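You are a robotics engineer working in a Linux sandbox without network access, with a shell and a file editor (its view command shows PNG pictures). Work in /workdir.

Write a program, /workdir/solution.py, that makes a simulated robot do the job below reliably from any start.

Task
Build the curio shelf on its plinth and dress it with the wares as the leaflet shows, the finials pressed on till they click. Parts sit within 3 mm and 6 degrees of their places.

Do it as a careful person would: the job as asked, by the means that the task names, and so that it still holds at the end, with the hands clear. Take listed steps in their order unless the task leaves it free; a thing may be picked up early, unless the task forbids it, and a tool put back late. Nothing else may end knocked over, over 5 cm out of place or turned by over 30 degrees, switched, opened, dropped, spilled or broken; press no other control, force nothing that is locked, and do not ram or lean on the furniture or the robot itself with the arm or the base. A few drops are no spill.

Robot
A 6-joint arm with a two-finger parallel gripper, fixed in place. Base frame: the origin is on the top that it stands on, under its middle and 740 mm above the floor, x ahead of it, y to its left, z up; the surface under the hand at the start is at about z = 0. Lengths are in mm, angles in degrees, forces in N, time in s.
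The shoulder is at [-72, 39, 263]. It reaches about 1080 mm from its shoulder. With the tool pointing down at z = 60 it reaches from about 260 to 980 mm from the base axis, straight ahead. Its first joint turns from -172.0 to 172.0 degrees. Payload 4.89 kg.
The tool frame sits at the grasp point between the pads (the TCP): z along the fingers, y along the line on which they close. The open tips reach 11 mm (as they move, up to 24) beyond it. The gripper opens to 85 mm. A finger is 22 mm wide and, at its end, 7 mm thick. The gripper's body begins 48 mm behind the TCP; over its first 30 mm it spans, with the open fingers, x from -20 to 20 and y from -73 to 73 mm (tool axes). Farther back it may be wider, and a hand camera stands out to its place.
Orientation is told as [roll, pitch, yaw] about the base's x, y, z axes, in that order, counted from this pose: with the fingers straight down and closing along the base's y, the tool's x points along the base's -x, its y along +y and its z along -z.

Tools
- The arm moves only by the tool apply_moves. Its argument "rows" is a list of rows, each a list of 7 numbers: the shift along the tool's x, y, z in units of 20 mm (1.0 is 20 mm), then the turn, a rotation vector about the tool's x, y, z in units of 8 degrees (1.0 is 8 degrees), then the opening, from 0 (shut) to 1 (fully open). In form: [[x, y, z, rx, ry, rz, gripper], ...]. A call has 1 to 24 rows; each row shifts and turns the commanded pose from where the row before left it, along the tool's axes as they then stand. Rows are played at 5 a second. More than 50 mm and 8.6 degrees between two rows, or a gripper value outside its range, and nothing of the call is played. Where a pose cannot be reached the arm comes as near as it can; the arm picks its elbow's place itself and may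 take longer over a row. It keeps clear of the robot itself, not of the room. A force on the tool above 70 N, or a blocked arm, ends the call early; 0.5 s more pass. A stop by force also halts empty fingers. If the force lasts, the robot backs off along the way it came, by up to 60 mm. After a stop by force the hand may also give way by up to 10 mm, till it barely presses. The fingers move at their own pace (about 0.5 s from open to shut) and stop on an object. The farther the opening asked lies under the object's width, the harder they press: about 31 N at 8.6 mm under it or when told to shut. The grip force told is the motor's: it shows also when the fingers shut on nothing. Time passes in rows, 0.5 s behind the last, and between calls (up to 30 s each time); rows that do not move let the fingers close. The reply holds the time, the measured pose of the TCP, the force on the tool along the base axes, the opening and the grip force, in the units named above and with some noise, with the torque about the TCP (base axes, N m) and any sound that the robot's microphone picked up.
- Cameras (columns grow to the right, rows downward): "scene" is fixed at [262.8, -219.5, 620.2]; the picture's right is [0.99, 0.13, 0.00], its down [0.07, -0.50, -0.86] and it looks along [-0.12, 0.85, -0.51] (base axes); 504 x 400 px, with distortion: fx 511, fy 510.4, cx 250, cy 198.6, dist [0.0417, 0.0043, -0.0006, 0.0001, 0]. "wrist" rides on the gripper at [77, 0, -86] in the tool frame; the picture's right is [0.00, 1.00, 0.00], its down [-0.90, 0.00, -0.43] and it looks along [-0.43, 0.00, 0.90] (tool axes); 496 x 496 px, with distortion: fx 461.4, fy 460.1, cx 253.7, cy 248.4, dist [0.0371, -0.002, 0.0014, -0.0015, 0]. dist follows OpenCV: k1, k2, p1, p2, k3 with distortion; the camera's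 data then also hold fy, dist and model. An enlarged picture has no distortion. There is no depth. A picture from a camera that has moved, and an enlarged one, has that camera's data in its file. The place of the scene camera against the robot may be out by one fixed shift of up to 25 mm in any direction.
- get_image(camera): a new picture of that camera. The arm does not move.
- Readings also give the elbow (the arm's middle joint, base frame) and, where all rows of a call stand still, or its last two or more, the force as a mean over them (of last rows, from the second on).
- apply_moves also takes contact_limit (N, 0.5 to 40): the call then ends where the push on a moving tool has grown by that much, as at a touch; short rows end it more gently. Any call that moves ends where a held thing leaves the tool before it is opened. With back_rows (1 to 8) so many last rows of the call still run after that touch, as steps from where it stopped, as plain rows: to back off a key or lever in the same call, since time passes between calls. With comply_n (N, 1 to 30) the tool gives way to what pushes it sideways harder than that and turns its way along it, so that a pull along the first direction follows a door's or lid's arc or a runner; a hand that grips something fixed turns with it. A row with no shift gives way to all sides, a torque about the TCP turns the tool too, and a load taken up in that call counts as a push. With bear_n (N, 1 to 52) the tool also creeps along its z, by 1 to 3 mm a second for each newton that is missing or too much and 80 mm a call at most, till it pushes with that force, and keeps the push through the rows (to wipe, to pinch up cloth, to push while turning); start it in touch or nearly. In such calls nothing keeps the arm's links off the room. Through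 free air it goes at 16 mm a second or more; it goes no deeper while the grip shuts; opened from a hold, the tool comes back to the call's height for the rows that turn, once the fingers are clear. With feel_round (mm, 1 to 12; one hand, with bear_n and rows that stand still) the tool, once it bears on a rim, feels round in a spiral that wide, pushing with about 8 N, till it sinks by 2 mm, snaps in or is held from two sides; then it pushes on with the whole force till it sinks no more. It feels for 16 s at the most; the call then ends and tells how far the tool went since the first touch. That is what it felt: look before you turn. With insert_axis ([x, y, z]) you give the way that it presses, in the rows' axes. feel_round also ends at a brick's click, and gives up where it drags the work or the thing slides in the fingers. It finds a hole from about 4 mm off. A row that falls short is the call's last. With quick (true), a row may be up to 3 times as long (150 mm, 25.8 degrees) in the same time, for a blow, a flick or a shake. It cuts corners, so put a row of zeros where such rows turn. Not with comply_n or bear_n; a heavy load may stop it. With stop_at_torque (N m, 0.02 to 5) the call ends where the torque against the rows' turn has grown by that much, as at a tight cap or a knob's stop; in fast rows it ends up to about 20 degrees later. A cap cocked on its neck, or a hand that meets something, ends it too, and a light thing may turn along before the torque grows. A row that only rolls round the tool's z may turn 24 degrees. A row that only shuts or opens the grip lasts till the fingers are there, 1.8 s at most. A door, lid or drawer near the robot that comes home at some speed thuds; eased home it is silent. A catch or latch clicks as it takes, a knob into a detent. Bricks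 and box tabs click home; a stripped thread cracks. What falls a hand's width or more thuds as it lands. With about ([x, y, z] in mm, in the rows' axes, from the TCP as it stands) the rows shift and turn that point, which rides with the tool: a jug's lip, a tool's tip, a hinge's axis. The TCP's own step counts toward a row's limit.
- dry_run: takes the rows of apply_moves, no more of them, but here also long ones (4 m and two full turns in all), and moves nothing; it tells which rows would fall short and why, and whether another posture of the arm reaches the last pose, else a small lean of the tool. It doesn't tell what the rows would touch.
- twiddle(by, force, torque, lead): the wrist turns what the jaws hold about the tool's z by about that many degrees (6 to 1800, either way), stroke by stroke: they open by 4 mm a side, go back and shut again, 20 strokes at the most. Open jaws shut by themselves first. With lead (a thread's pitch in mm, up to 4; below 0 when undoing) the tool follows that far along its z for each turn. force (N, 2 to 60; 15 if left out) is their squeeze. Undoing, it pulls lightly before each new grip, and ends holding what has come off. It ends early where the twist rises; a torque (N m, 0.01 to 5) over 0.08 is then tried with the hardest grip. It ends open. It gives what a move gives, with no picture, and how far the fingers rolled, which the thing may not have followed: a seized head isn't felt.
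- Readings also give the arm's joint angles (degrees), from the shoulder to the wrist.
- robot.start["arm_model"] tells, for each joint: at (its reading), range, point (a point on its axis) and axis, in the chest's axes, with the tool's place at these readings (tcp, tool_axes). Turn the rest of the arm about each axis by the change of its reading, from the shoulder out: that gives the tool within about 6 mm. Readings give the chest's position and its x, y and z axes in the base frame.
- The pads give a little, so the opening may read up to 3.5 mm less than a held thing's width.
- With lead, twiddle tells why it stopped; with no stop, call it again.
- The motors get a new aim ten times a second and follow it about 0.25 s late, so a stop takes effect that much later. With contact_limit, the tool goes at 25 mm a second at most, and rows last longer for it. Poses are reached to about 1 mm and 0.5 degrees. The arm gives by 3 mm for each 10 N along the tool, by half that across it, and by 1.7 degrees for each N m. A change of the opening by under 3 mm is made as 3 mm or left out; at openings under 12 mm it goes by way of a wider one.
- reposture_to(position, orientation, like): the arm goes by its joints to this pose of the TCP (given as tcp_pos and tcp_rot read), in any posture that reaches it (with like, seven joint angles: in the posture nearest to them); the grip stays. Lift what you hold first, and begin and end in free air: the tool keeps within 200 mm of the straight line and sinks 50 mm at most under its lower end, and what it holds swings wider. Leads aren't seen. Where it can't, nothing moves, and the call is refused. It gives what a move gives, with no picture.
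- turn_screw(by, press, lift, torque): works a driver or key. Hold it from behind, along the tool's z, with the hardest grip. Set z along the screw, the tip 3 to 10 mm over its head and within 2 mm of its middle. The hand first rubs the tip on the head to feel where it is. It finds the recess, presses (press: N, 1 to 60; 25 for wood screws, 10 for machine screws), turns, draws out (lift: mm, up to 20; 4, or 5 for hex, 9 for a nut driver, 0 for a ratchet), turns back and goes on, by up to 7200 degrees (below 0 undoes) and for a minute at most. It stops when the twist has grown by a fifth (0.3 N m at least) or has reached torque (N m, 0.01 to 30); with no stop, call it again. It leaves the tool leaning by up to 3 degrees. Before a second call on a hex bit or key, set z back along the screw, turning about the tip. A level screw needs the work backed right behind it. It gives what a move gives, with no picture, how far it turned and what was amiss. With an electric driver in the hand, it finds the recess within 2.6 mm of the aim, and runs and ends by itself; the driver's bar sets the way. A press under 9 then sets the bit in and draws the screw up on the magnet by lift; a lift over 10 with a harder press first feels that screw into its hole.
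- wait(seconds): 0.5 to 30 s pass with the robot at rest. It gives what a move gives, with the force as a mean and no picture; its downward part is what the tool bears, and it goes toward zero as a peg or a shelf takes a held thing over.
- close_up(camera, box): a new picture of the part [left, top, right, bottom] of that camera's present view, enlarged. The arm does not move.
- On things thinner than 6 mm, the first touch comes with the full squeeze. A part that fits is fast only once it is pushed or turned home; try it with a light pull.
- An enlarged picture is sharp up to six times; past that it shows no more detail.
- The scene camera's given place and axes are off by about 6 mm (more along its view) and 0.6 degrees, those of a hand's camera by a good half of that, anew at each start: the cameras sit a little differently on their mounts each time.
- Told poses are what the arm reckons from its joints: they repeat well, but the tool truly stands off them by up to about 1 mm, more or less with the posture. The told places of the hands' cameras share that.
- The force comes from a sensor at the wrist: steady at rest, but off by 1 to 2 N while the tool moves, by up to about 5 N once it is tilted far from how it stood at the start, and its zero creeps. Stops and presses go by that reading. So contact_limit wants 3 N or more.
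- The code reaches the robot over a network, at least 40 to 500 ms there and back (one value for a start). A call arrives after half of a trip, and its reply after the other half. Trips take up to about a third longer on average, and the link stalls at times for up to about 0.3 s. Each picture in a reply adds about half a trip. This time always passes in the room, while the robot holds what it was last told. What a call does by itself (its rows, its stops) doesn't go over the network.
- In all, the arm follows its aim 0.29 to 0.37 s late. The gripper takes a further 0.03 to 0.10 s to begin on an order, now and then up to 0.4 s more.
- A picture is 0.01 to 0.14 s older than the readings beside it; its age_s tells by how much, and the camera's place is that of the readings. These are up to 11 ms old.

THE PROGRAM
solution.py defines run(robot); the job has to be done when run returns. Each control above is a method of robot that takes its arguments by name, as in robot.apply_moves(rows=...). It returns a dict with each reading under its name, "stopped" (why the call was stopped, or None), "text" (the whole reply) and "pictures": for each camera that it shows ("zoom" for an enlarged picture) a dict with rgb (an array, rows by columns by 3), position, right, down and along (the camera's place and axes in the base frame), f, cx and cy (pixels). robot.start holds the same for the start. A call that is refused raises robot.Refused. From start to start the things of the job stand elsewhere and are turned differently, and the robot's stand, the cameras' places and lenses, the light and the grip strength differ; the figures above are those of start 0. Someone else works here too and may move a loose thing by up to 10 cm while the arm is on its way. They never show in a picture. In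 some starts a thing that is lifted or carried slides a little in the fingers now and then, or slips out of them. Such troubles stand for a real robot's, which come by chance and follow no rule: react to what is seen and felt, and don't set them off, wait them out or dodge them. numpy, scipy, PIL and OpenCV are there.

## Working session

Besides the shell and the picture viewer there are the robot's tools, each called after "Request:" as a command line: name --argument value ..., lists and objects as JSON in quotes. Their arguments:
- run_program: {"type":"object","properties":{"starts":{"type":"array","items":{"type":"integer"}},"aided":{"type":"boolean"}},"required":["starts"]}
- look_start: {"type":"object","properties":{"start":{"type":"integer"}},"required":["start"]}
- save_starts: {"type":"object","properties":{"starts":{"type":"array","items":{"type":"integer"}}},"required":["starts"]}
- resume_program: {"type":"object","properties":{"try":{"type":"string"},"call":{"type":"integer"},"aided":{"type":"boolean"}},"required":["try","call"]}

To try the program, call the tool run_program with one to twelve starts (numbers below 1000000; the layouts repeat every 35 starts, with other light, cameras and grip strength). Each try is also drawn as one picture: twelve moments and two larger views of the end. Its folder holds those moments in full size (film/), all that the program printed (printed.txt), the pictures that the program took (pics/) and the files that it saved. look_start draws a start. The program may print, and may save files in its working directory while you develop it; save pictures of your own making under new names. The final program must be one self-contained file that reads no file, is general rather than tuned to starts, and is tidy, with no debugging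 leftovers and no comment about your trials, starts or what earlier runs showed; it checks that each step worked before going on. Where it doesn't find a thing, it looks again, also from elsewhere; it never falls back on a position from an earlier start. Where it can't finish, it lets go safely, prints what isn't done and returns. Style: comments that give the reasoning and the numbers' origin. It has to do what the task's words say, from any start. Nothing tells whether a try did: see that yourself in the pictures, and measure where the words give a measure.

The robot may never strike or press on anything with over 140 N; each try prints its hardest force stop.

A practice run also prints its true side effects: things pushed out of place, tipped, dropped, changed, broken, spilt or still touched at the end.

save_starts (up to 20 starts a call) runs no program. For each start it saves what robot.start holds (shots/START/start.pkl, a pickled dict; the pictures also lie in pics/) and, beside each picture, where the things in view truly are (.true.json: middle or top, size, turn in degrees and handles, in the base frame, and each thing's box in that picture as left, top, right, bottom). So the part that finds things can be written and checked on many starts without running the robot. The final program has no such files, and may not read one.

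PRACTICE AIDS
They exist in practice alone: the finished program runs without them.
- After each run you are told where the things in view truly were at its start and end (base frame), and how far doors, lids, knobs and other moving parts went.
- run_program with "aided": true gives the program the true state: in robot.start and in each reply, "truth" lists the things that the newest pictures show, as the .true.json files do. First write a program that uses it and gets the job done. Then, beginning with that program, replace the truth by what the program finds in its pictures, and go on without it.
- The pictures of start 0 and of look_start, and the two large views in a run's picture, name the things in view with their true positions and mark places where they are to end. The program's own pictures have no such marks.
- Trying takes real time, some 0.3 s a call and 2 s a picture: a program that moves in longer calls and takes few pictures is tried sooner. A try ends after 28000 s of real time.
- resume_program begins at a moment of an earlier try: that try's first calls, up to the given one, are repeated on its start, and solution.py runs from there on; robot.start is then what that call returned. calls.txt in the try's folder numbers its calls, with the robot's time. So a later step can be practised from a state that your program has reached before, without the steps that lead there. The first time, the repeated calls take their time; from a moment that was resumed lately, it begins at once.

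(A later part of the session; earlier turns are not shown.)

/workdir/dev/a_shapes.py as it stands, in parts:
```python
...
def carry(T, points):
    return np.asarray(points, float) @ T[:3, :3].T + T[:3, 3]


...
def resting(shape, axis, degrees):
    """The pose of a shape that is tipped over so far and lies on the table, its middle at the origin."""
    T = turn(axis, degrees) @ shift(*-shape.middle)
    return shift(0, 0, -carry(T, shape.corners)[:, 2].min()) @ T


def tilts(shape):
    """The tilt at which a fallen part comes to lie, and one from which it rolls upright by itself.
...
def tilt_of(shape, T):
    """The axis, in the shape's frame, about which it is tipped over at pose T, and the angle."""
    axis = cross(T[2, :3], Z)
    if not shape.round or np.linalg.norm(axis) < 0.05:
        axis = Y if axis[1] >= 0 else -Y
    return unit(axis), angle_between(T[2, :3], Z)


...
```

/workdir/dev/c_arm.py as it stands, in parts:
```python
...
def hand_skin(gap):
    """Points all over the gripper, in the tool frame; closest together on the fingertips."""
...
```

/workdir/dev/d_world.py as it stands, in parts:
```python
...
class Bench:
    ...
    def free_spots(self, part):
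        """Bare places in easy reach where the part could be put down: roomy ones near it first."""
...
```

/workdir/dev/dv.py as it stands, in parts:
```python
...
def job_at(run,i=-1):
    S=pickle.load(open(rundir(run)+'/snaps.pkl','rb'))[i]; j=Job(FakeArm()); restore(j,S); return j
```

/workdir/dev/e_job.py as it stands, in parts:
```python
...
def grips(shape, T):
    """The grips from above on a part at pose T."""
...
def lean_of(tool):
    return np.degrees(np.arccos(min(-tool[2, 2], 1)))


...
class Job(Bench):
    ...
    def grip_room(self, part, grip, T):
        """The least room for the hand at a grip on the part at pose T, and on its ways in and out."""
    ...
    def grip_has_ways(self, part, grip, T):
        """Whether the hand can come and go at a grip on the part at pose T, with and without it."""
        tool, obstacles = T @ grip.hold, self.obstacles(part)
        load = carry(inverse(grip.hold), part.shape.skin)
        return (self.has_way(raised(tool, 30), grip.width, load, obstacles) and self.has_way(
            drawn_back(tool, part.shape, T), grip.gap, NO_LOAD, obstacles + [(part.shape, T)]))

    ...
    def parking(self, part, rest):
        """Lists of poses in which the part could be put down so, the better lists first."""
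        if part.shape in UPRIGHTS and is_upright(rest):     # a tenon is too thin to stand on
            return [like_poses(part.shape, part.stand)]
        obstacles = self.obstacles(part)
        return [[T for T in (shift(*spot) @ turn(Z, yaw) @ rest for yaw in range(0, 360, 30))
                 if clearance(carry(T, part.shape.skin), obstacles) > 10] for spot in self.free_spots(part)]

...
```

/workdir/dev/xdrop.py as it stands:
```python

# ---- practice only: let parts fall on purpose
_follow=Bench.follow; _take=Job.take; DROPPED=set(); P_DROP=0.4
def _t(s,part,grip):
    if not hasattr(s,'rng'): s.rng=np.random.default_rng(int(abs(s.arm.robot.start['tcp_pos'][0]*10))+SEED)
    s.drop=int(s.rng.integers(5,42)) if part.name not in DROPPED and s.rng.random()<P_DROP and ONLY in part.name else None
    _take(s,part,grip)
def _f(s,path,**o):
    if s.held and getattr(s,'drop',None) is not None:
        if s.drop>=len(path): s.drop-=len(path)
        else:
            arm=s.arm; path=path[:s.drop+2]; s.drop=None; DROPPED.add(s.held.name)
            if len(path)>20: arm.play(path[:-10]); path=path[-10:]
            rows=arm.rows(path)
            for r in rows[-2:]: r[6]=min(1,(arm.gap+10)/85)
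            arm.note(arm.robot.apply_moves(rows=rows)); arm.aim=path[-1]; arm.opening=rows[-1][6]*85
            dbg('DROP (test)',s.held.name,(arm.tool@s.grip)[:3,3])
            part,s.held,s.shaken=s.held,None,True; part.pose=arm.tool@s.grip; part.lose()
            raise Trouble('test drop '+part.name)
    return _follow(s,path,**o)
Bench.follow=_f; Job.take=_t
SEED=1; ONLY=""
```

View /workdir/v/a.png

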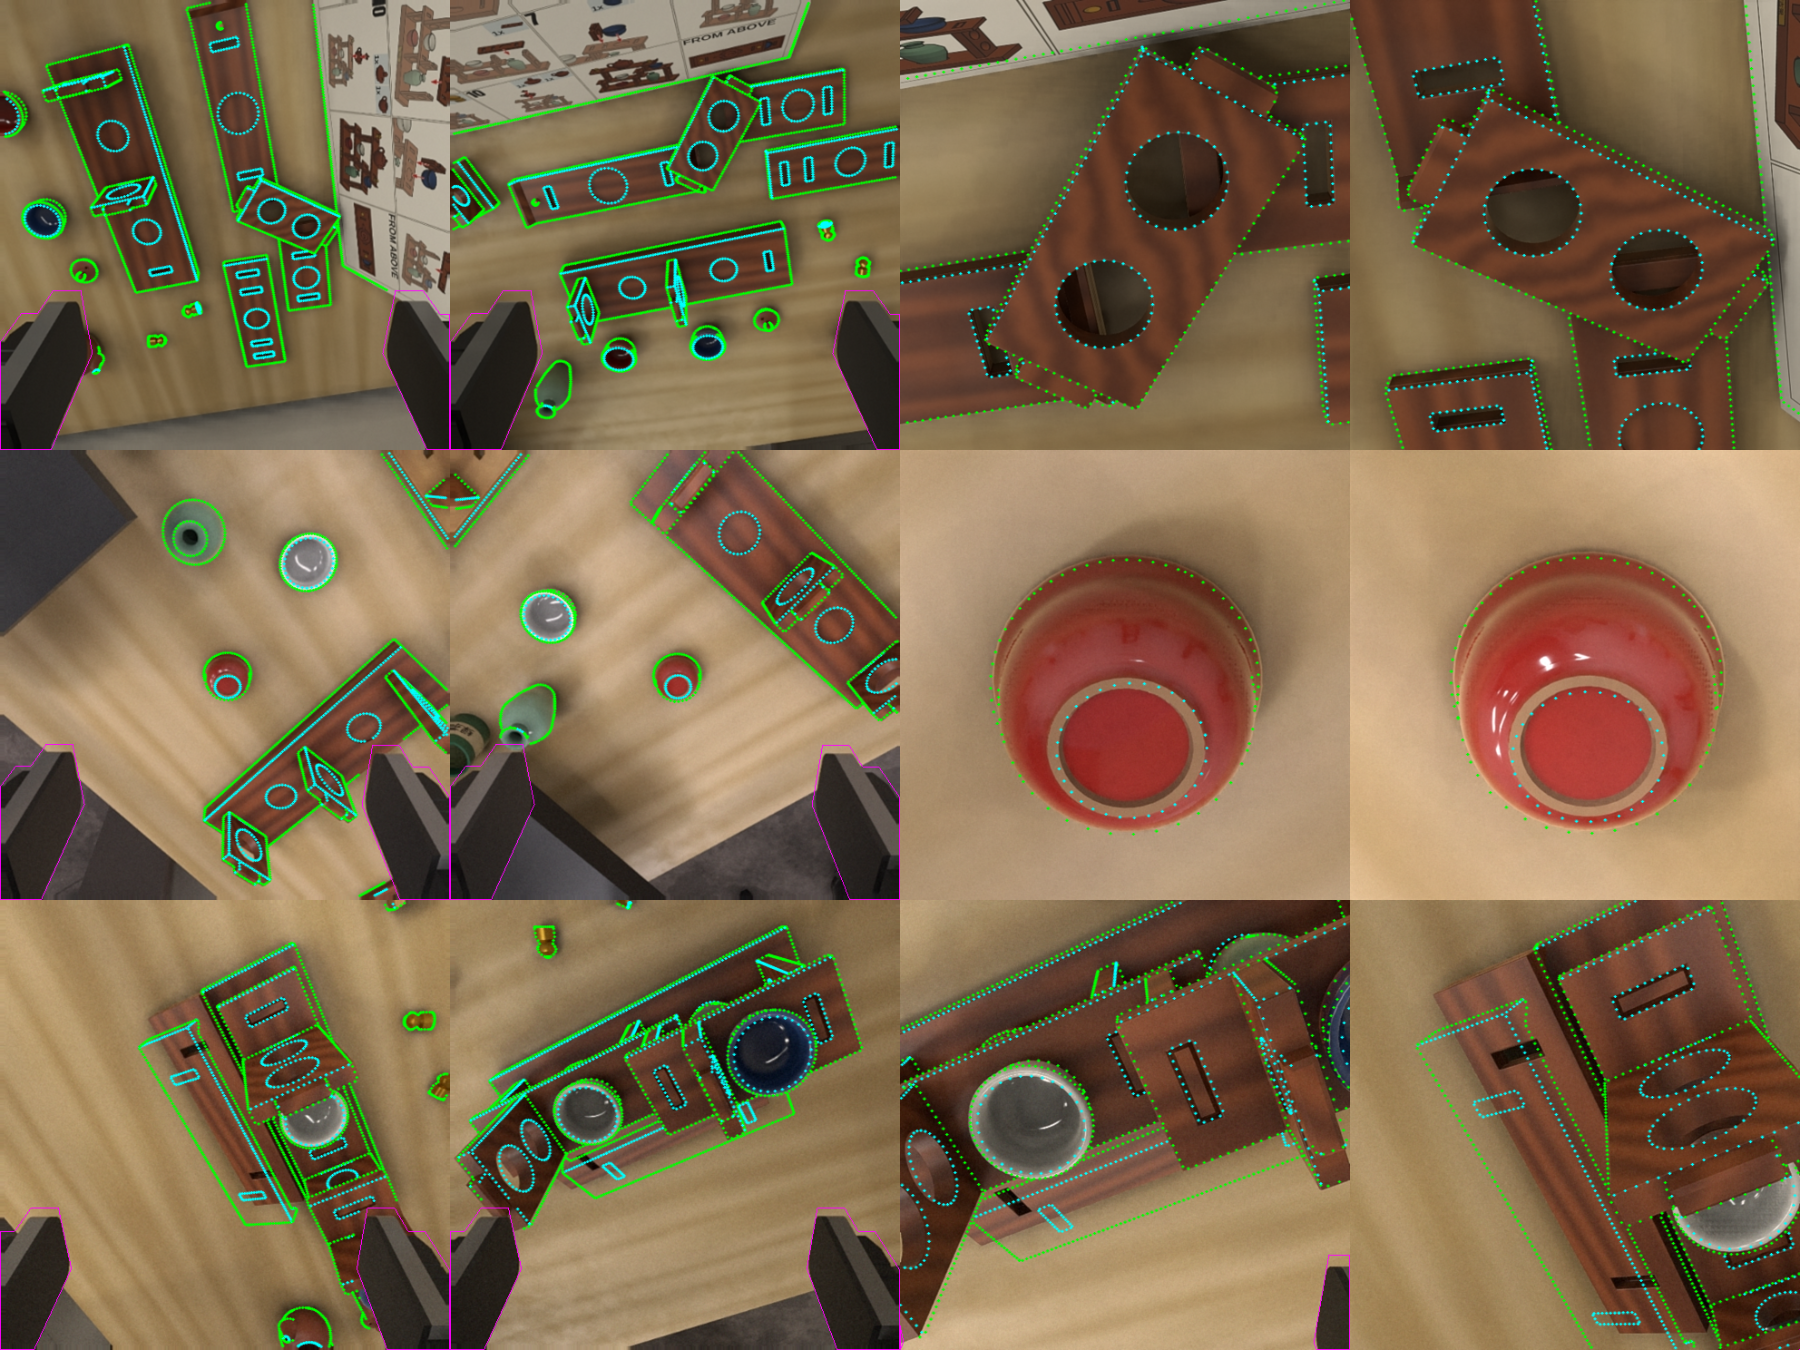

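```bash
cd /workdir/dev; export OMP_NUM_THREADS=1; cat t30.py; python3 t30.py 049_start100 -1 "tallest upright" | tail -12; grep -vE "anyhow|check|find|feel|refit|at grip|miss|shelf" ../runs/049_start105/trace.txt | cut -c1-150 | sed -n '/DROP (test) top/,$p' | head -40
```

```text
from dv import *
import sys,collections
j=job_at(sys.argv[1],int(sys.argv[2])); part=[p for p in j.parts if p.name==sys.argv[3]][0]
print(part.pose[:3,3],heading(part.pose[:3,0]),'leaflet',j.leaflet.pose[:3,3],heading(j.leaflet.pose[:3,0]),'outline',j.outline.round().tolist())
names=[p.name for p in [j.plinth,j.rack,j.leaflet]+j.parts if p.pose is not None and p is not part]+['stand']+['wall']*(len(j.fixed)-1)+['clutter']*3
obs=j.obstacles(part); rows=[]
for g in grips(part.shape,part.pose):
    tool=part.pose@g.hold
    poses=[tool,*line(tool,drawn_back(tool,part.shape,part.pose),25),raised(tool,30)]
    if any(arm_at(T)[1]<0 for T in poses): rows.append((-999,'reach',lean_of(tool),g)); continue
    r=[hand_clearance(poses,g.gap,[o]) for o in obs]; k=int(np.argmin(r))
    rows.append((r[k],names[k],lean_of(tool),g))
print(collections.Counter(r[1] for r in rows))
for r in sorted(rows,key=lambda r:-r[0])[:12]: print('%.1f'%r[0],r[1],'lean %.0f'%r[2],r[3].hold[:3,3],np.degrees(posture(part.pose@r[3].hold)[3:]).round(), 'tablez %.1f'%carry(part.pose@r[3].hold,hand_skin(r[3].gap))[:,2].min())
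7.0 short board lean 36 [13.85  0.   57.62] [-31.  70. -29.] tablez 13.9
6.8 short board lean 24 [14.09  0.   54.69] [-20.  77. 150.] tablez 14.3
6.7 short board lean 24 [14.09  0.   54.69] [-20.  77. -30.] tablez 14.3
6.5 short board lean 12 [13.36  0.   51.85] [-10.  84. 151.] tablez 14.6
6.4 short board lean 36 [13.85  0.   57.62] [-31.  70. 151.] tablez 13.9
6.3 short board lean 12 [13.36  0.   51.85] [-10.  84. -29.] tablez 14.6
5.4 short board lean 24 [13.88  0.   57.49] [ 22.  99. -22.] tablez 14.3
5.4 short board lean 24 [14.09  0.   54.69] [-20.  77. 150.] tablez 12.2
5.4 short board lean 36 [13.85  0.   57.62] [-31.  70. 151.] tablez 12.0
5.2 top board lean 0 [ 7.93  0.   97.62] [  0.  90. -29.] tablez 14.7
5.2 top board lean 0 [ 7.93  0.   97.62] [  0.  90. 151.] tablez 14.7
5.2 top board lean 0 [  7.16   0.   107.56] [  0.  90. -30.] tablez 14.7
[657] DROP (test) top board [227.04 582.91 210.68]
[657] TROUBLE test drop top board
[670] near top board [227.06 582.93 219.68] 4
[682] close top board [264.84 527.24  18.58] 4
[682] FOUND top board [265.03 527.48  19.53] [ 0.    0.44 -0.9 ] 0.95
[682] == slide top board [267.97 524.8   29.1 ] [272.35 522.29  57.73] [25.  0.  0.] [14. 57. 65.]
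[686]   slide 3 [0.32 0.35 3.08] [0. 0. 0.]
[687]   slide 1.60 [-0.98  0.25  2.18] [0.4 0.3 0.3]
[688]   slide 0.26 [ 0.52 -0.75 -0.02] [-0.2 -0.1 -0.5]
[689]   slide -1.24 [ 0.22  0.35 -0.62] [ 0.1 -0.2  0. ]
[690]   slide -2.64 [ 0.52  0.35 -0.82] [-1.1 -1.2  4.9]
[691]   slide -3.06 [ 0.52  0.35 -0.82] [-0.9 -1.1  5.2]
[692]   slide -3.42 [ 4.62 -0.65 -2.62] [-0.9 -0.3  2.2]
[693]   slide -4.38 [10.02  0.05 -4.12] [-0.4 -0.4 -0.2]
[694]   slide -5.82 [14.82 -0.05 -5.62] [ 0.3  0.5 -0.6]
[695]   slide -7.34 [19.62 -0.35 -7.22] [ 0.3  0.3 -0.1]
[715] near top board [291.37 527.79  20.88] 4
[727] close top board [264.97 527.26  19.18] 4
[727] FOUND top board [265.18 527.48  19.23] [ 0.    0.43 -0.9 ] 0.96
[727] == slide top board [268.06 524.86  28.93] [272.45 522.39  57.53] [25.  0.  0.] [14. 57. 65.]
[732]   slide 3 [-0.28  0.32  3.45] [0. 0. 0.]
[733]   slide 1.60 [ 0.02 -0.58  1.15] [-0.3  0.3 -0.3]
[734]   slide 0.14 [-0.28  0.32  0.25] [-0.4  0.2 -0.5]
[735]   slide -1.36 [-0.08 -0.58 -0.45] [-0.1  0.1  2.2]
[736]   slide -2.32 [ 0.22 -0.68 -0.65] [-1.1 -0.9  5.5]
[737]   slide -2.62 [ 0.22 -0.68 -0.65] [-1.2 -0.7  5.5]
[738]   slide -2.92 [ 5.22 -0.68 -2.25] [-0.2 -0.8  3. ]
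[739]   slide -3.72 [10.42 -0.08 -3.45] [ 0.2  0.1 -0.9]
[740]   slide -5.30 [14.92 -0.48 -5.65] [-0.7 -0.1  0.6]
[741]   slide -6.58 [19.72  0.32 -6.35] [ 0.8  0.2 -0.3]
[761] near top board [291.1  527.02  20.11] 4
[773] close top board [265.13 527.25  18.91] 4
[773] FOUND top board [265.35 527.57  19.56] [ 0.    0.44 -0.9 ] 0.95
[773] == slide top board [268.26 524.92  29.06] [272.65 522.39  57.73] [25.  0.  0.] [14. 57. 65.]
[778]   slide 3 [ 0.74 -0.24  2.52] [0. 0. 0.]
[779]   slide 1.60 [-0.36 -0.44  1.42] [-0.4 -0.2  0.4]
[780]   slide 0.28 [-0.56  0.76  0.52] [ 0.  -0.2  0.4]
[781]   slide -1.04 [ 0.74 -0.24 -0.58] [-0.8 -0.5  2.7]
[782]   slide -1.90 [ 0.74 -0.24 -0.58] [-0.7 -0.9  2.6]
[783]   slide -2.78 [ 1.04 -0.34 -0.68] [-1.3 -1.2  5.8]
```

```bash
cd /workdir/dev; export OMP_NUM_THREADS=1; cat > t56.py <<'EOF'
from dv import *
import collections
j=job_at(sys.argv[1]); part=[p for p in j.parts if p.name==sys.argv[2]][0]; S=part.pose
print(S[:3,3],S[2,:3],tilt_of(part.shape,S))
G=list(grips(part.shape,S)); ok=[g for g in G if j.grip_room(part,g,S)>=2]; print(len(G),len(ok),sum(j.grip_has_ways(part,g,S) for g in ok[:40]))
print('spots',j.free_spots(part))
(axis, tilt), (lying, rolling) = tilt_of(part.shape, S), tilts(part.shape)
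for nm,rest in (('up',np.eye(4)),('roll',resting(part.shape,axis,rolling)),('lie',resting(part.shape,axis,lying))):
  for goals in j.parking(part,rest)[:2]:
    c=collections.Counter()
    for g in ok:
        for T in goals:
            tool=T@g.hold
            if not lean_of(tool)<55: c['lean']+=1; continue
            low=min(carry(tool, hand_skin(round(gap)))[:, 2].min() for gap in (g.gap, g.width))
            r=j.grip_room(part,g,T); c['table' if low<.5 else 'reach' if r==-np.inf else 'room' if r<2 else 'ok']+=1
    print(nm,len(goals),c,flush=True)
EOF
python3 t56.py 049_start100 "tallest upright"; python3 t56.py 049_start102 "red cup"
```

```text
[ 781.35 -109.04   14.41] [1.   0.01 0.08] (array([-0., -1., -0.]), np.float64(85.55173558301742))
174 16 16
spots [array([494.99, 302.8 ,   0.  ]), array([ 406.61, -400.95,    0.  ]), array([ 347.75, -332.87,    0.  ]), array([404.62, 319.59,   0.  ]), array([ 543.94, -559.82,    0.  ])]
up 2 Counter({'lean': 24, 'room': 6, 'reach': 2})
roll 2 Counter({'lean': 24, 'room': 6, 'reach': 2})
lie 12 Counter({'table': 192})
lie 12 Counter({'table': 192})
[ 105.92 -378.1    29.21] [ 0.05 -0.03 -1.  ] (array([-0.56, -0.83,  0.  ]), np.float64(176.80554211420656))
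1188 112 40
spots [array([ 532.63, -239.83,    0.  ]), array([ 125.99, -374.23,    0.  ]), array([ 519.26, -320.44,    0.  ]), array([ 504.65, -152.28,    0.  ]), array([ 589.79, -181.44,    0.  ])]
up 12 Counter({'lean': 1344})
up 12 Counter({'lean': 1344})
roll 12 Counter({'lean': 1344})
roll 12 Counter({'lean': 1344})
lie 12 Counter({'ok': 638, 'table': 504, 'room': 126, 'reach': 76})
lie 12 Counter({'table': 504, 'ok': 392, 'reach': 390, 'room': 58})
```

```bash
cd /workdir/dev; ls; wc -l a_shapes.py b_vision.py c_arm.py d_world.py e_job.py wrap.py xdrop.py; cat build.sh; cat a_shapes.py
```

```text
a_shapes.py
b_vision.py
bias.py
bound.pkl
build.sh
c_arm.py
d_world.py
drops.py
dv.py
e1.py
e2.py
e3.py
e_job.py
ed.py
last.py
lib0.py
m1.py
m2.py
m3.py
m4.py
mont.py
mount20.pkl
moved.py
multi.py
ok.py
ov.py
ov2.py
ov3.py
p1.py
p10.py
p11.py
p2.py
p3.py
p4.py
p5.py
p6.py
p7.py
p8.py
p9.py
placed.py
refit.py
resume.py
rs.py
shapefit.py
slides.py
t1.py
t10.py
t11.py
t12.py
t13.py
t14.py
t15.py
t16.py
t2.py
t20.py
t21.py
t22.py
t23.py
t24.py
t25.py
t26.py
t27.py
t28.py
t29.py
t3.py
t30.py
t31.py
t32.py
t33.py
t34.py
t35.py
t36.py
t37.py
t38.py
t39.py
t4.py
t40.py
t41.py
t42.py
t43.py
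t44.py
t45.py
t46.py
t47.py
t48.py
t49.py
t5.py
t50.py
t51.py
t52.py
t53.py
t54.py
t55.py
t56.py
t6.py
t7.py
t8.py
t9.py
top.py
tr.sh
util.py
wrap.py
x1.py
x2.py
x3.py
x4.py
x5.py
x6.py
x7.py
x8.py
xdrop.py
   379 a_shapes.py
   561 b_vision.py
   275 c_arm.py
   500 d_world.py
   745 e_job.py
    60 wrap.py
    22 xdrop.py
  2542 total
#!/bin/bash
# build.sh file... : dev build with the logging wrapper
cd /workdir/dev; cat a_shapes.py b_vision.py c_arm.py "$@" wrap.py > ../solution.py; python3 -m py_compile ../solution.py
"""Builds the curio shelf on its plinth and dresses it, in the order of the leaflet.

The hand camera finds every part by fitting a model of its edges to pictures: on the table, in
the fingers and in its place. Lengths are in mm, angles in degrees, forces in N.
"""
import contextlib
import functools
import itertools
from collections import namedtuple

import cv2
import numpy as np
from numpy.linalg import inv as inverse
from scipy.linalg import eigh
from scipy.ndimage import distance_transform_edt
from scipy.spatial import ConvexHull
from scipy.spatial.distance import cdist
from scipy.spatial.transform import Rotation

# ------------------------------------------------------------------------------------------------
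# Poses (4 x 4 matrices)
# ------------------------------------------------------------------------------------------------

X, Y, Z = np.eye(3)


def unit(v):
    return v / np.maximum(np.linalg.norm(v, axis=-1, keepdims=True), 1e-9)


def cross(u, v):
    """As np.cross for two single vectors, and many times as fast."""
    return np.array([u[1] * v[2] - u[2] * v[1], u[2] * v[0] - u[0] * v[2], u[0] * v[1] - u[1] * v[0]])


def pose(position=(0, 0, 0), axes=np.eye(3)):
    T = np.eye(4)
    T[:3, :3], T[:3, 3] = axes, position
    return T


def shift(x, y, z):
    return pose((x, y, z))


def turn(axis, degrees=1.0):
    """A turn about the origin by the rotation vector axis * degrees."""
    return pose(axes=cv2.Rodrigues(np.radians(np.asarray(axis, float) * degrees))[0])


def carry(T, points):
    return np.asarray(points, float) @ T[:3, :3].T + T[:3, 3]


def turn_vector(T):
    return Rotation.from_matrix(T[:3, :3]).as_rotvec(degrees=True)


def nudged(T, change):
    """T shifted by change[:3] and turned by change[3:], both along its own axes."""
    return T @ shift(*change[:3]) @ turn(change[3:])


def difference(A, B):
    """The change with which nudged(A, change) is B."""
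    D = inverse(A) @ B
    return np.r_[D[:3, 3], turn_vector(D)]


def heading(v):
    return np.degrees(np.arctan2(v[1], v[0]))


def flat(T, z=0.0):
    """T set level, at height z."""
    return shift(T[0, 3], T[1, 3], z) @ turn(Z, heading(T[:3, 0]))


def angle_between(u, v):
    return np.degrees(np.arccos(np.clip(unit(u) @ unit(v), -1, 1)))


def apart(A, B):
    return np.linalg.norm(A[:3, 3] - B[:3, 3])


def plan_distance(a, b):
    """How far two points lie apart, seen from above."""
    return np.hypot(*(a - b)[:2])


def inside(outline, point):
    """How far a point lies within an outline, seen from above."""
    return cv2.pointPolygonTest(outline.astype(np.float32), np.asarray(point)[:2].tolist(), True)


# ------------------------------------------------------------------------------------------------
# Shapes of the parts (sizes measured in close pictures of the kit)
# ------------------------------------------------------------------------------------------------

SMOOTH, CREASE, RIM = 0, 1, 2       # an edge shows only in outline / always / as the rim of a hole


def block(xs, ys, zs):
    return np.array(list(itertools.product(xs, ys, zs)), float)


def ring(radius, z, count=32):
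    a = np.arange(count) * 2 * np.pi / count
    return np.column_stack([radius * np.cos(a), radius * np.sin(a), np.full(count, float(z))])


def turned(*profile):
    """A convex solid of revolution about z, from (radius, z) pairs."""
    return np.vstack([ring(r, z) for r, z in profile])


def tube(*stations):
    """A chain of convex pieces along (x, z, radius) stations in the plane y = 0."""
    S = np.array(stations, float)
    along = unit(np.gradient(S[:, :2], axis=0))
    rings = [np.array([x, 0, z]) + ring(r, 0, 12)[:, :2] @ np.array([[-dz, 0, dx], [0, 1, 0]])
             for (x, z, r), (dx, dz) in zip(S, along)]
    return [np.vstack(pair) for pair in zip(rings, rings[1:])]


def surface_points(solid, spacing):
    """Points all over a convex solid's faces, about spacing mm apart."""
    points = [solid]
    for a, b, c in solid[ConvexHull(solid).simplices]:
        count = int(max(map(np.linalg.norm, (b - a, c - a, c - b))) * 1.5 / spacing) + 2
        s, t = np.mgrid[0:1:count * 1j, 0:1:count * 1j].reshape(2, -1, 1)
        points.append((a + s * (b - a) + t * (c - a))[(s + t)[:, 0] < 1.001])
    points = np.vstack(points)
    return points[np.unique((points / spacing).round(), axis=0, return_index=True)[1]]


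class Shape:
    """A union of convex solids, with the rims of its holes given as (polygon, face normal).

    It keeps points along all edges, about 3 mm apart, which are what is fitted to pictures.
    """

    def __init__(self, colour, solids, rims=()):
        self.colour, self.solids, self.rims = colour, solids, list(rims)
        self.round = all(np.allclose(s.mean(0)[:2], 0) and len(s) % 32 == 0 for s in solids)
        hulls = [ConvexHull(s) for s in solids]
        self.planes = [np.unique(h.equations.round(5), axis=0) for h in hulls]
        self.corners = np.vstack(solids)
        self.low, self.high = self.corners.min(0), self.corners.max(0)
        self.middle = (self.low + self.high) / 2
        self.radius = np.linalg.norm(self.corners - self.middle, axis=1).max()

        rows = []
        for index, hull in enumerate(hulls):
            own = np.vstack([self._edge_points(*edge) for edge in self._hull_edges(hull)])
            others = self.planes[:index] + self.planes[index + 1:]
            rows.append(own[self.depth(own[:, :3], others) < -0.05])    # seams are no edges
        for polygon, normal in self.rims:
            for a, b in zip(polygon, np.roll(polygon, -1, axis=0)):
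                away = unit((a + b) / 2 - polygon.mean(0))
                rows.append(self._edge_points(a, b, normal, normal, away, RIM))
        rows = np.vstack(rows)
        self.point, self.step, self.face1, self.face2, self.inward = np.split(rows[:, :15], 5, 1)
        self.kind = rows[:, 15].astype(int)

        # Points well inside, for colour checks.
        inside = np.random.default_rng(0).uniform(self.low, self.high, (4000, 3))
        self.core = inside[self.depth(inside) > 1.5][:150]

    def skin(self):
        return np.vstack([surface_points(solid, 8) for solid in self.solids])

    @staticmethod
    def _hull_edges(hull):
        for i, (corners, neighbours) in enumerate(zip(hull.simplices, hull.neighbors)):
            for opposite, j in enumerate(neighbours):
                n1, n2 = hull.equations[i, :3], hull.equations[j, :3]
                if i < j and n1 @ n2 < 0.9999:
                    a, b = hull.points[np.delete(corners, opposite)]
                    # Faces under 55 degrees apart (chamfers) are shaded too much alike to show.
                    yield a, b, n1, n2, -unit(n1 + n2), CREASE if n1 @ n2 < 0.57 else SMOOTH

    @staticmethod
    def _edge_points(a, b, face1, face2, inward, kind):
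        count = max(1, round(np.linalg.norm(b - a) / 3))
        points = a + (np.arange(count)[:, None] + 0.5) / count * (b - a)
        rest = np.r_[(b - a) / count, face1, face2, inward, kind]
        return np.column_stack([points, np.tile(rest, (count, 1))])

    def depth(self, points, planes=None):
        """How far points lie inside the shape; negative outside."""
        depth = np.full(len(points), -np.inf)
        for p in self.planes if planes is None else planes:
            depth = np.maximum(depth, -(p[:, :3] @ points.T + p[:, 3:]).max(0))
        return depth

    def edges_towards(self, eye):
        """Indices of the edge points that show from the eye, and a flag for each on the outline."""
        to_eye = unit(eye - self.point)
        facing1, facing2 = (to_eye * self.face1).sum(1), (to_eye * self.face2).sum(1)
        outline = (facing1 > 0) != (facing2 > 0)
        inner = (self.kind != SMOOTH) & (np.minimum(facing1, facing2) > 0.04)
        index = np.flatnonzero(outline | inner)
        return index[~self.hides(self.point[index], eye, -0.2)], outline

    def hides(self, points, eye, grow):
        """Which points the shape, grown by so many mm, hides from the eye."""
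        hidden = np.zeros(len(points), bool)
        rays = eye - points
        t = np.clip(((self.middle - points) * rays).sum(1) / (rays ** 2).sum(1), 0, 1)
        near = np.linalg.norm(points + t[:, None] * rays - self.middle, axis=1) < self.radius + 5
        if near.any():
            for p in self.planes:
                height = points[near] @ p[:, :3].T + p[:, 3] - grow
                rate = rays[near] @ p[:, :3].T
                t = -height / np.where(np.abs(rate) < 1e-9, 1e-9, rate)
                enters = np.where(rate < -1e-9, t, 0).max(1)
                leaves = np.where(rate >= -1e-9, t, 1).min(1)
                hidden[near] |= np.maximum(enters, 0) < np.minimum(leaves, 1)
        return hidden


def joined(pieces):
    """One wooden shape from (shape, pose) pairs."""
    return Shape("wood", [carry(T, solid) for shape, T in pieces for solid in shape.solids],
                 [(carry(T, rim), T[:3, :3] @ normal)
                  for shape, T in pieces for rim, normal in shape.rims])


def slot(x, z, normal=Z):
    """The rim of an 8.8 x 28.8 mm slot: 0.4 mm of play round a tenon."""
    corners = [(-4.4, -14.4), (4.4, -14.4), (4.4, 14.4), (-4.4, 14.4)]
    return np.array([(x + dx, y, z) for dx, y in corners]), normal


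def recess(x, z, radius):
    return ring(radius, z) + x * X, Z


def upright(height, windows, radius):
    """Origin in the middle of the lower shoulder; a chamfered 9 mm tenon at either end."""
    def tenon(shoulder, way):
        return np.vstack([block((-4, 4), (-14, 14), (shoulder, shoulder + 7.5 * way)),
                          block((-2.5, 2.5), (-12.5, 12.5), (shoulder + 9 * way,))])
    rims = [(ring(radius, 0)[:, [2, 0, 1]] + (5 * side, 0, z), side * X)
            for z in windows for side in (-1, 1)]
    body = block((-5, 5), (-29, 29), (0, height))
    return Shape("wood", [body, tenon(0, -1), tenon(height, 1)], rims)


def board(length, slots, recess_x, recess_radius=17, extras=()):
    """Origin in the middle of the underside."""
    rims = [slot(x, 10) for x in slots] + [slot(x, 0, -Z) for x in slots]
    body = block((-length / 2, length / 2), (-29, 29), (0, 10))
    return Shape("wood", [body, *extras], rims + [recess(recess_x, 10, recess_radius)])


def cup(colour):
    bowl = turned((12.3, 0), (17.3, 4.2), (20.6, 9), (22.1, 15), (22.5, 24))
    lip = turned((22.5, 23.5), (24, 25.8), (23.6, 27.3), (22.5, 28))
    return Shape(colour, [bowl, lip], [(ring(20.8, 28), Z), (ring(12.3, 0), -Z)])


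PIN_X = 90              # the top board's pins for the finials
PIN_HEIGHT = 8
RECESS_DEPTH = 2.5
LID_SEAT = 40.5           # the lid's foot above the teapot's
PLINTH = Shape("wood", [block((-145, 145), (-42, 42), (1.3, 22))],
               [slot(x, 22) for x in (-120, 0, 120)] + [recess(x, 22, 17) for x in (-60, 62)])
NAME_PLATE = block(np.arange(-18, 19, 4), (-42,), (8, 11, 14))      # on the front, at -y
SHORT, MEDIUM = upright(40, [20], 12), upright(60, [30], 18.5)
TALL, TALLEST = upright(90, [25, 65], 16), upright(110, [30.7, 79.3], 16.2)
LONG_BOARD = board(180, (-72, -44, 48, 72), 4)
SHORT_BOARD = board(130, (-49, -21, 47), 15)
TOP_BOARD = board(224, (-72, 72), 0, 22.5, [solid * (side, 1, 1) for side in (-1, 1) for solid in (
    np.vstack([block((102.5, 112), (-29, 29), (10,)), block((109, 112), (-29, 29), (18,))]),
    turned((3, 10), (3, 9 + PIN_HEIGHT), (2, 10 + PIN_HEIGHT)) + PIN_X * X)])
RED_CUP, WHITE_CUP, BLUE_CUP = cup("red"), cup("white"), cup("blue")
VASE = Shape("celadon", [
    turned((13.2, 0), (20.2, 25), (24, 48.4), (21.6, 56), (18.2, 63), (9.3, 68)),
    turned((8.7, 66), (8.7, 76.5)), turned((8.7, 76.5), (11.8, 81))])
TEAPOT = Shape("wood", [
    turned((19.8, 0), (26.3, 6), (30.7, 15), (31.9, 23), (30.7, 32), (27, 41), (21.6, 46.5)),
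    *tube((-26.6, 38.7, 5.5), (-36, 43, 4.8), (-43.7, 41.3, 4.3), (-47.7, 33.6, 4),
          (-46.6, 24.2, 3.9), (-40.6, 16.5, 4), (-30.2, 13.1, 5.2)),
    *tube((26.4, 26.8, 13.7), (27.9, 33.3, 11.5), (31.7, 41.4, 7), (35.6, 47.5, 3.6))],
    [(ring(15, 46.5), Z), (ring(17.7, 48.6), Z)])
LID = Shape("wood", [
    turned((13.6, 0), (13.6, 6)), turned((16.7, 6), (17.2, 7.5), (16.7, 9.2), (10, 12), (3, 14)),
    turned((2.7, 14), (4.4, 18), (4.9, 21), (4.2, 25), (1.5, 27))])
FINIAL = Shape("brass", [
    turned((7.5, 0), (7.5, 9), (4.8, 11.7)),
    turned((4.8, 11.7), (7.3, 15.8), (7.5, 18), (4.1, 22), (1, 23))],
    [(ring(3.2, 0), -Z)])
LEAFLET = Shape("print", [np.vstack([block((-210, 210), (0, 183), (0,)),      # it leans back
                                     block((-210, 210), (143,), (270,))])])
LEAFLET_FOOT = Shape("print", [block((-210, 210), (0, 40), (0, 4))])

# The rack holds the uprights 32 mm apart, in this order, with their shoulders 18 mm up.
RACK_ORDER = (TALLEST, TALL, MEDIUM, SHORT, MEDIUM, SHORT)
RACK_PLACES = [shift(32 * i - 80, 0, 18) for i in range(6)]
RACK = Shape("pine", [block((-96, 96), (-33, 33), (0, 18))])
FULL_RACK = joined(list(zip(RACK_ORDER, RACK_PLACES)))



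BOARDS = (LONG_BOARD, SHORT_BOARD, TOP_BOARD)
UPRIGHTS = (SHORT, MEDIUM, TALL, TALLEST)
CUPS = (RED_CUP, WHITE_CUP, BLUE_CUP)


def resting(shape, axis, degrees):
    """The pose of a shape that is tipped over so far and lies on the table, its middle at the origin."""
    T = turn(axis, degrees) @ shift(*-shape.middle)
    return shift(0, 0, -carry(T, shape.corners)[:, 2].min()) @ T


def tilts(shape):
    """The tilt at which a fallen part comes to lie, and one from which it rolls upright by itself.

    Both follow from its outline and its middle of weight.
    """
    return ((90, 0) if shape in (*UPRIGHTS, FINIAL) else (81, 0) if shape is VASE
            else (128, 45) if shape is LID else (180, 76))


def levelled(shape, T):
    """T set quite level, and down on the table, if it is so within the errors of measuring."""
    axis = max(T[:3, :3].T[2 if shape.round else 0:], key=lambda v: abs(v[2]))
    axis, middle = axis * np.sign(axis[2]), pose(carry(T, shape.middle))
    if angle_between(axis, Z) < np.degrees(1.5 / shape.radius):
        T = middle @ turn(unit(cross(axis, Z)), angle_between(axis, Z)) @ inverse(middle) @ T
    height = carry(T, shape.corners)[:, 2].min()
    return shift(0, 0, -height) @ T if height < 2 else T


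def usual_rest(shape):
    """How a part is laid out with the kit."""
    return resting(shape, Y, 90) if shape is FINIAL else np.eye(4)


def tilt_of(shape, T):
    """The axis, in the shape's frame, about which it is tipped over at pose T, and the angle."""
    axis = cross(T[2, :3], Z)
    if not shape.round or np.linalg.norm(axis) < 0.05:
        axis = Y if axis[1] >= 0 else -Y
    return unit(axis), angle_between(T[2, :3], Z)


def right_way_up(shape, T):
    """An upright is the same either way up: the end that lies higher counts as its top."""
    middle = pose(shape.middle)
    return T @ middle @ turn(Y, 180) @ inverse(middle) if shape in UPRIGHTS and T[2, 2] < 0 else T


def is_upright(T):
    return T[2, 2] > 0.95


def is_spun(shape, T):
    """Whether the shape at pose T looks the same however it is turned about the vertical."""
    return shape.round and abs(T[2, 2]) > 0.95


def like_poses(shape, T):
    """The poses in which the shape looks just as it does at T."""
    step = 20 if shape.round else 180 if shape in UPRIGHTS or shape is TOP_BOARD else 360
    return [T @ turn(Z, yaw) for yaw in range(0, 360, step)]


def nearest_like(shape, T, near):
    """Of the poses in which the shape looks as it does at T, the one turned least from near."""
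    if shape.round:
        axis = unit(cross(near[:3, 2], T[:3, 2]))
        return pose(T[:3, 3], (turn(axis, angle_between(near[:3, 2], T[:3, 2])) @ near)[:3, :3])
    return min(like_poses(shape, T), key=lambda U: np.linalg.norm(difference(near, U)[3:]))
```

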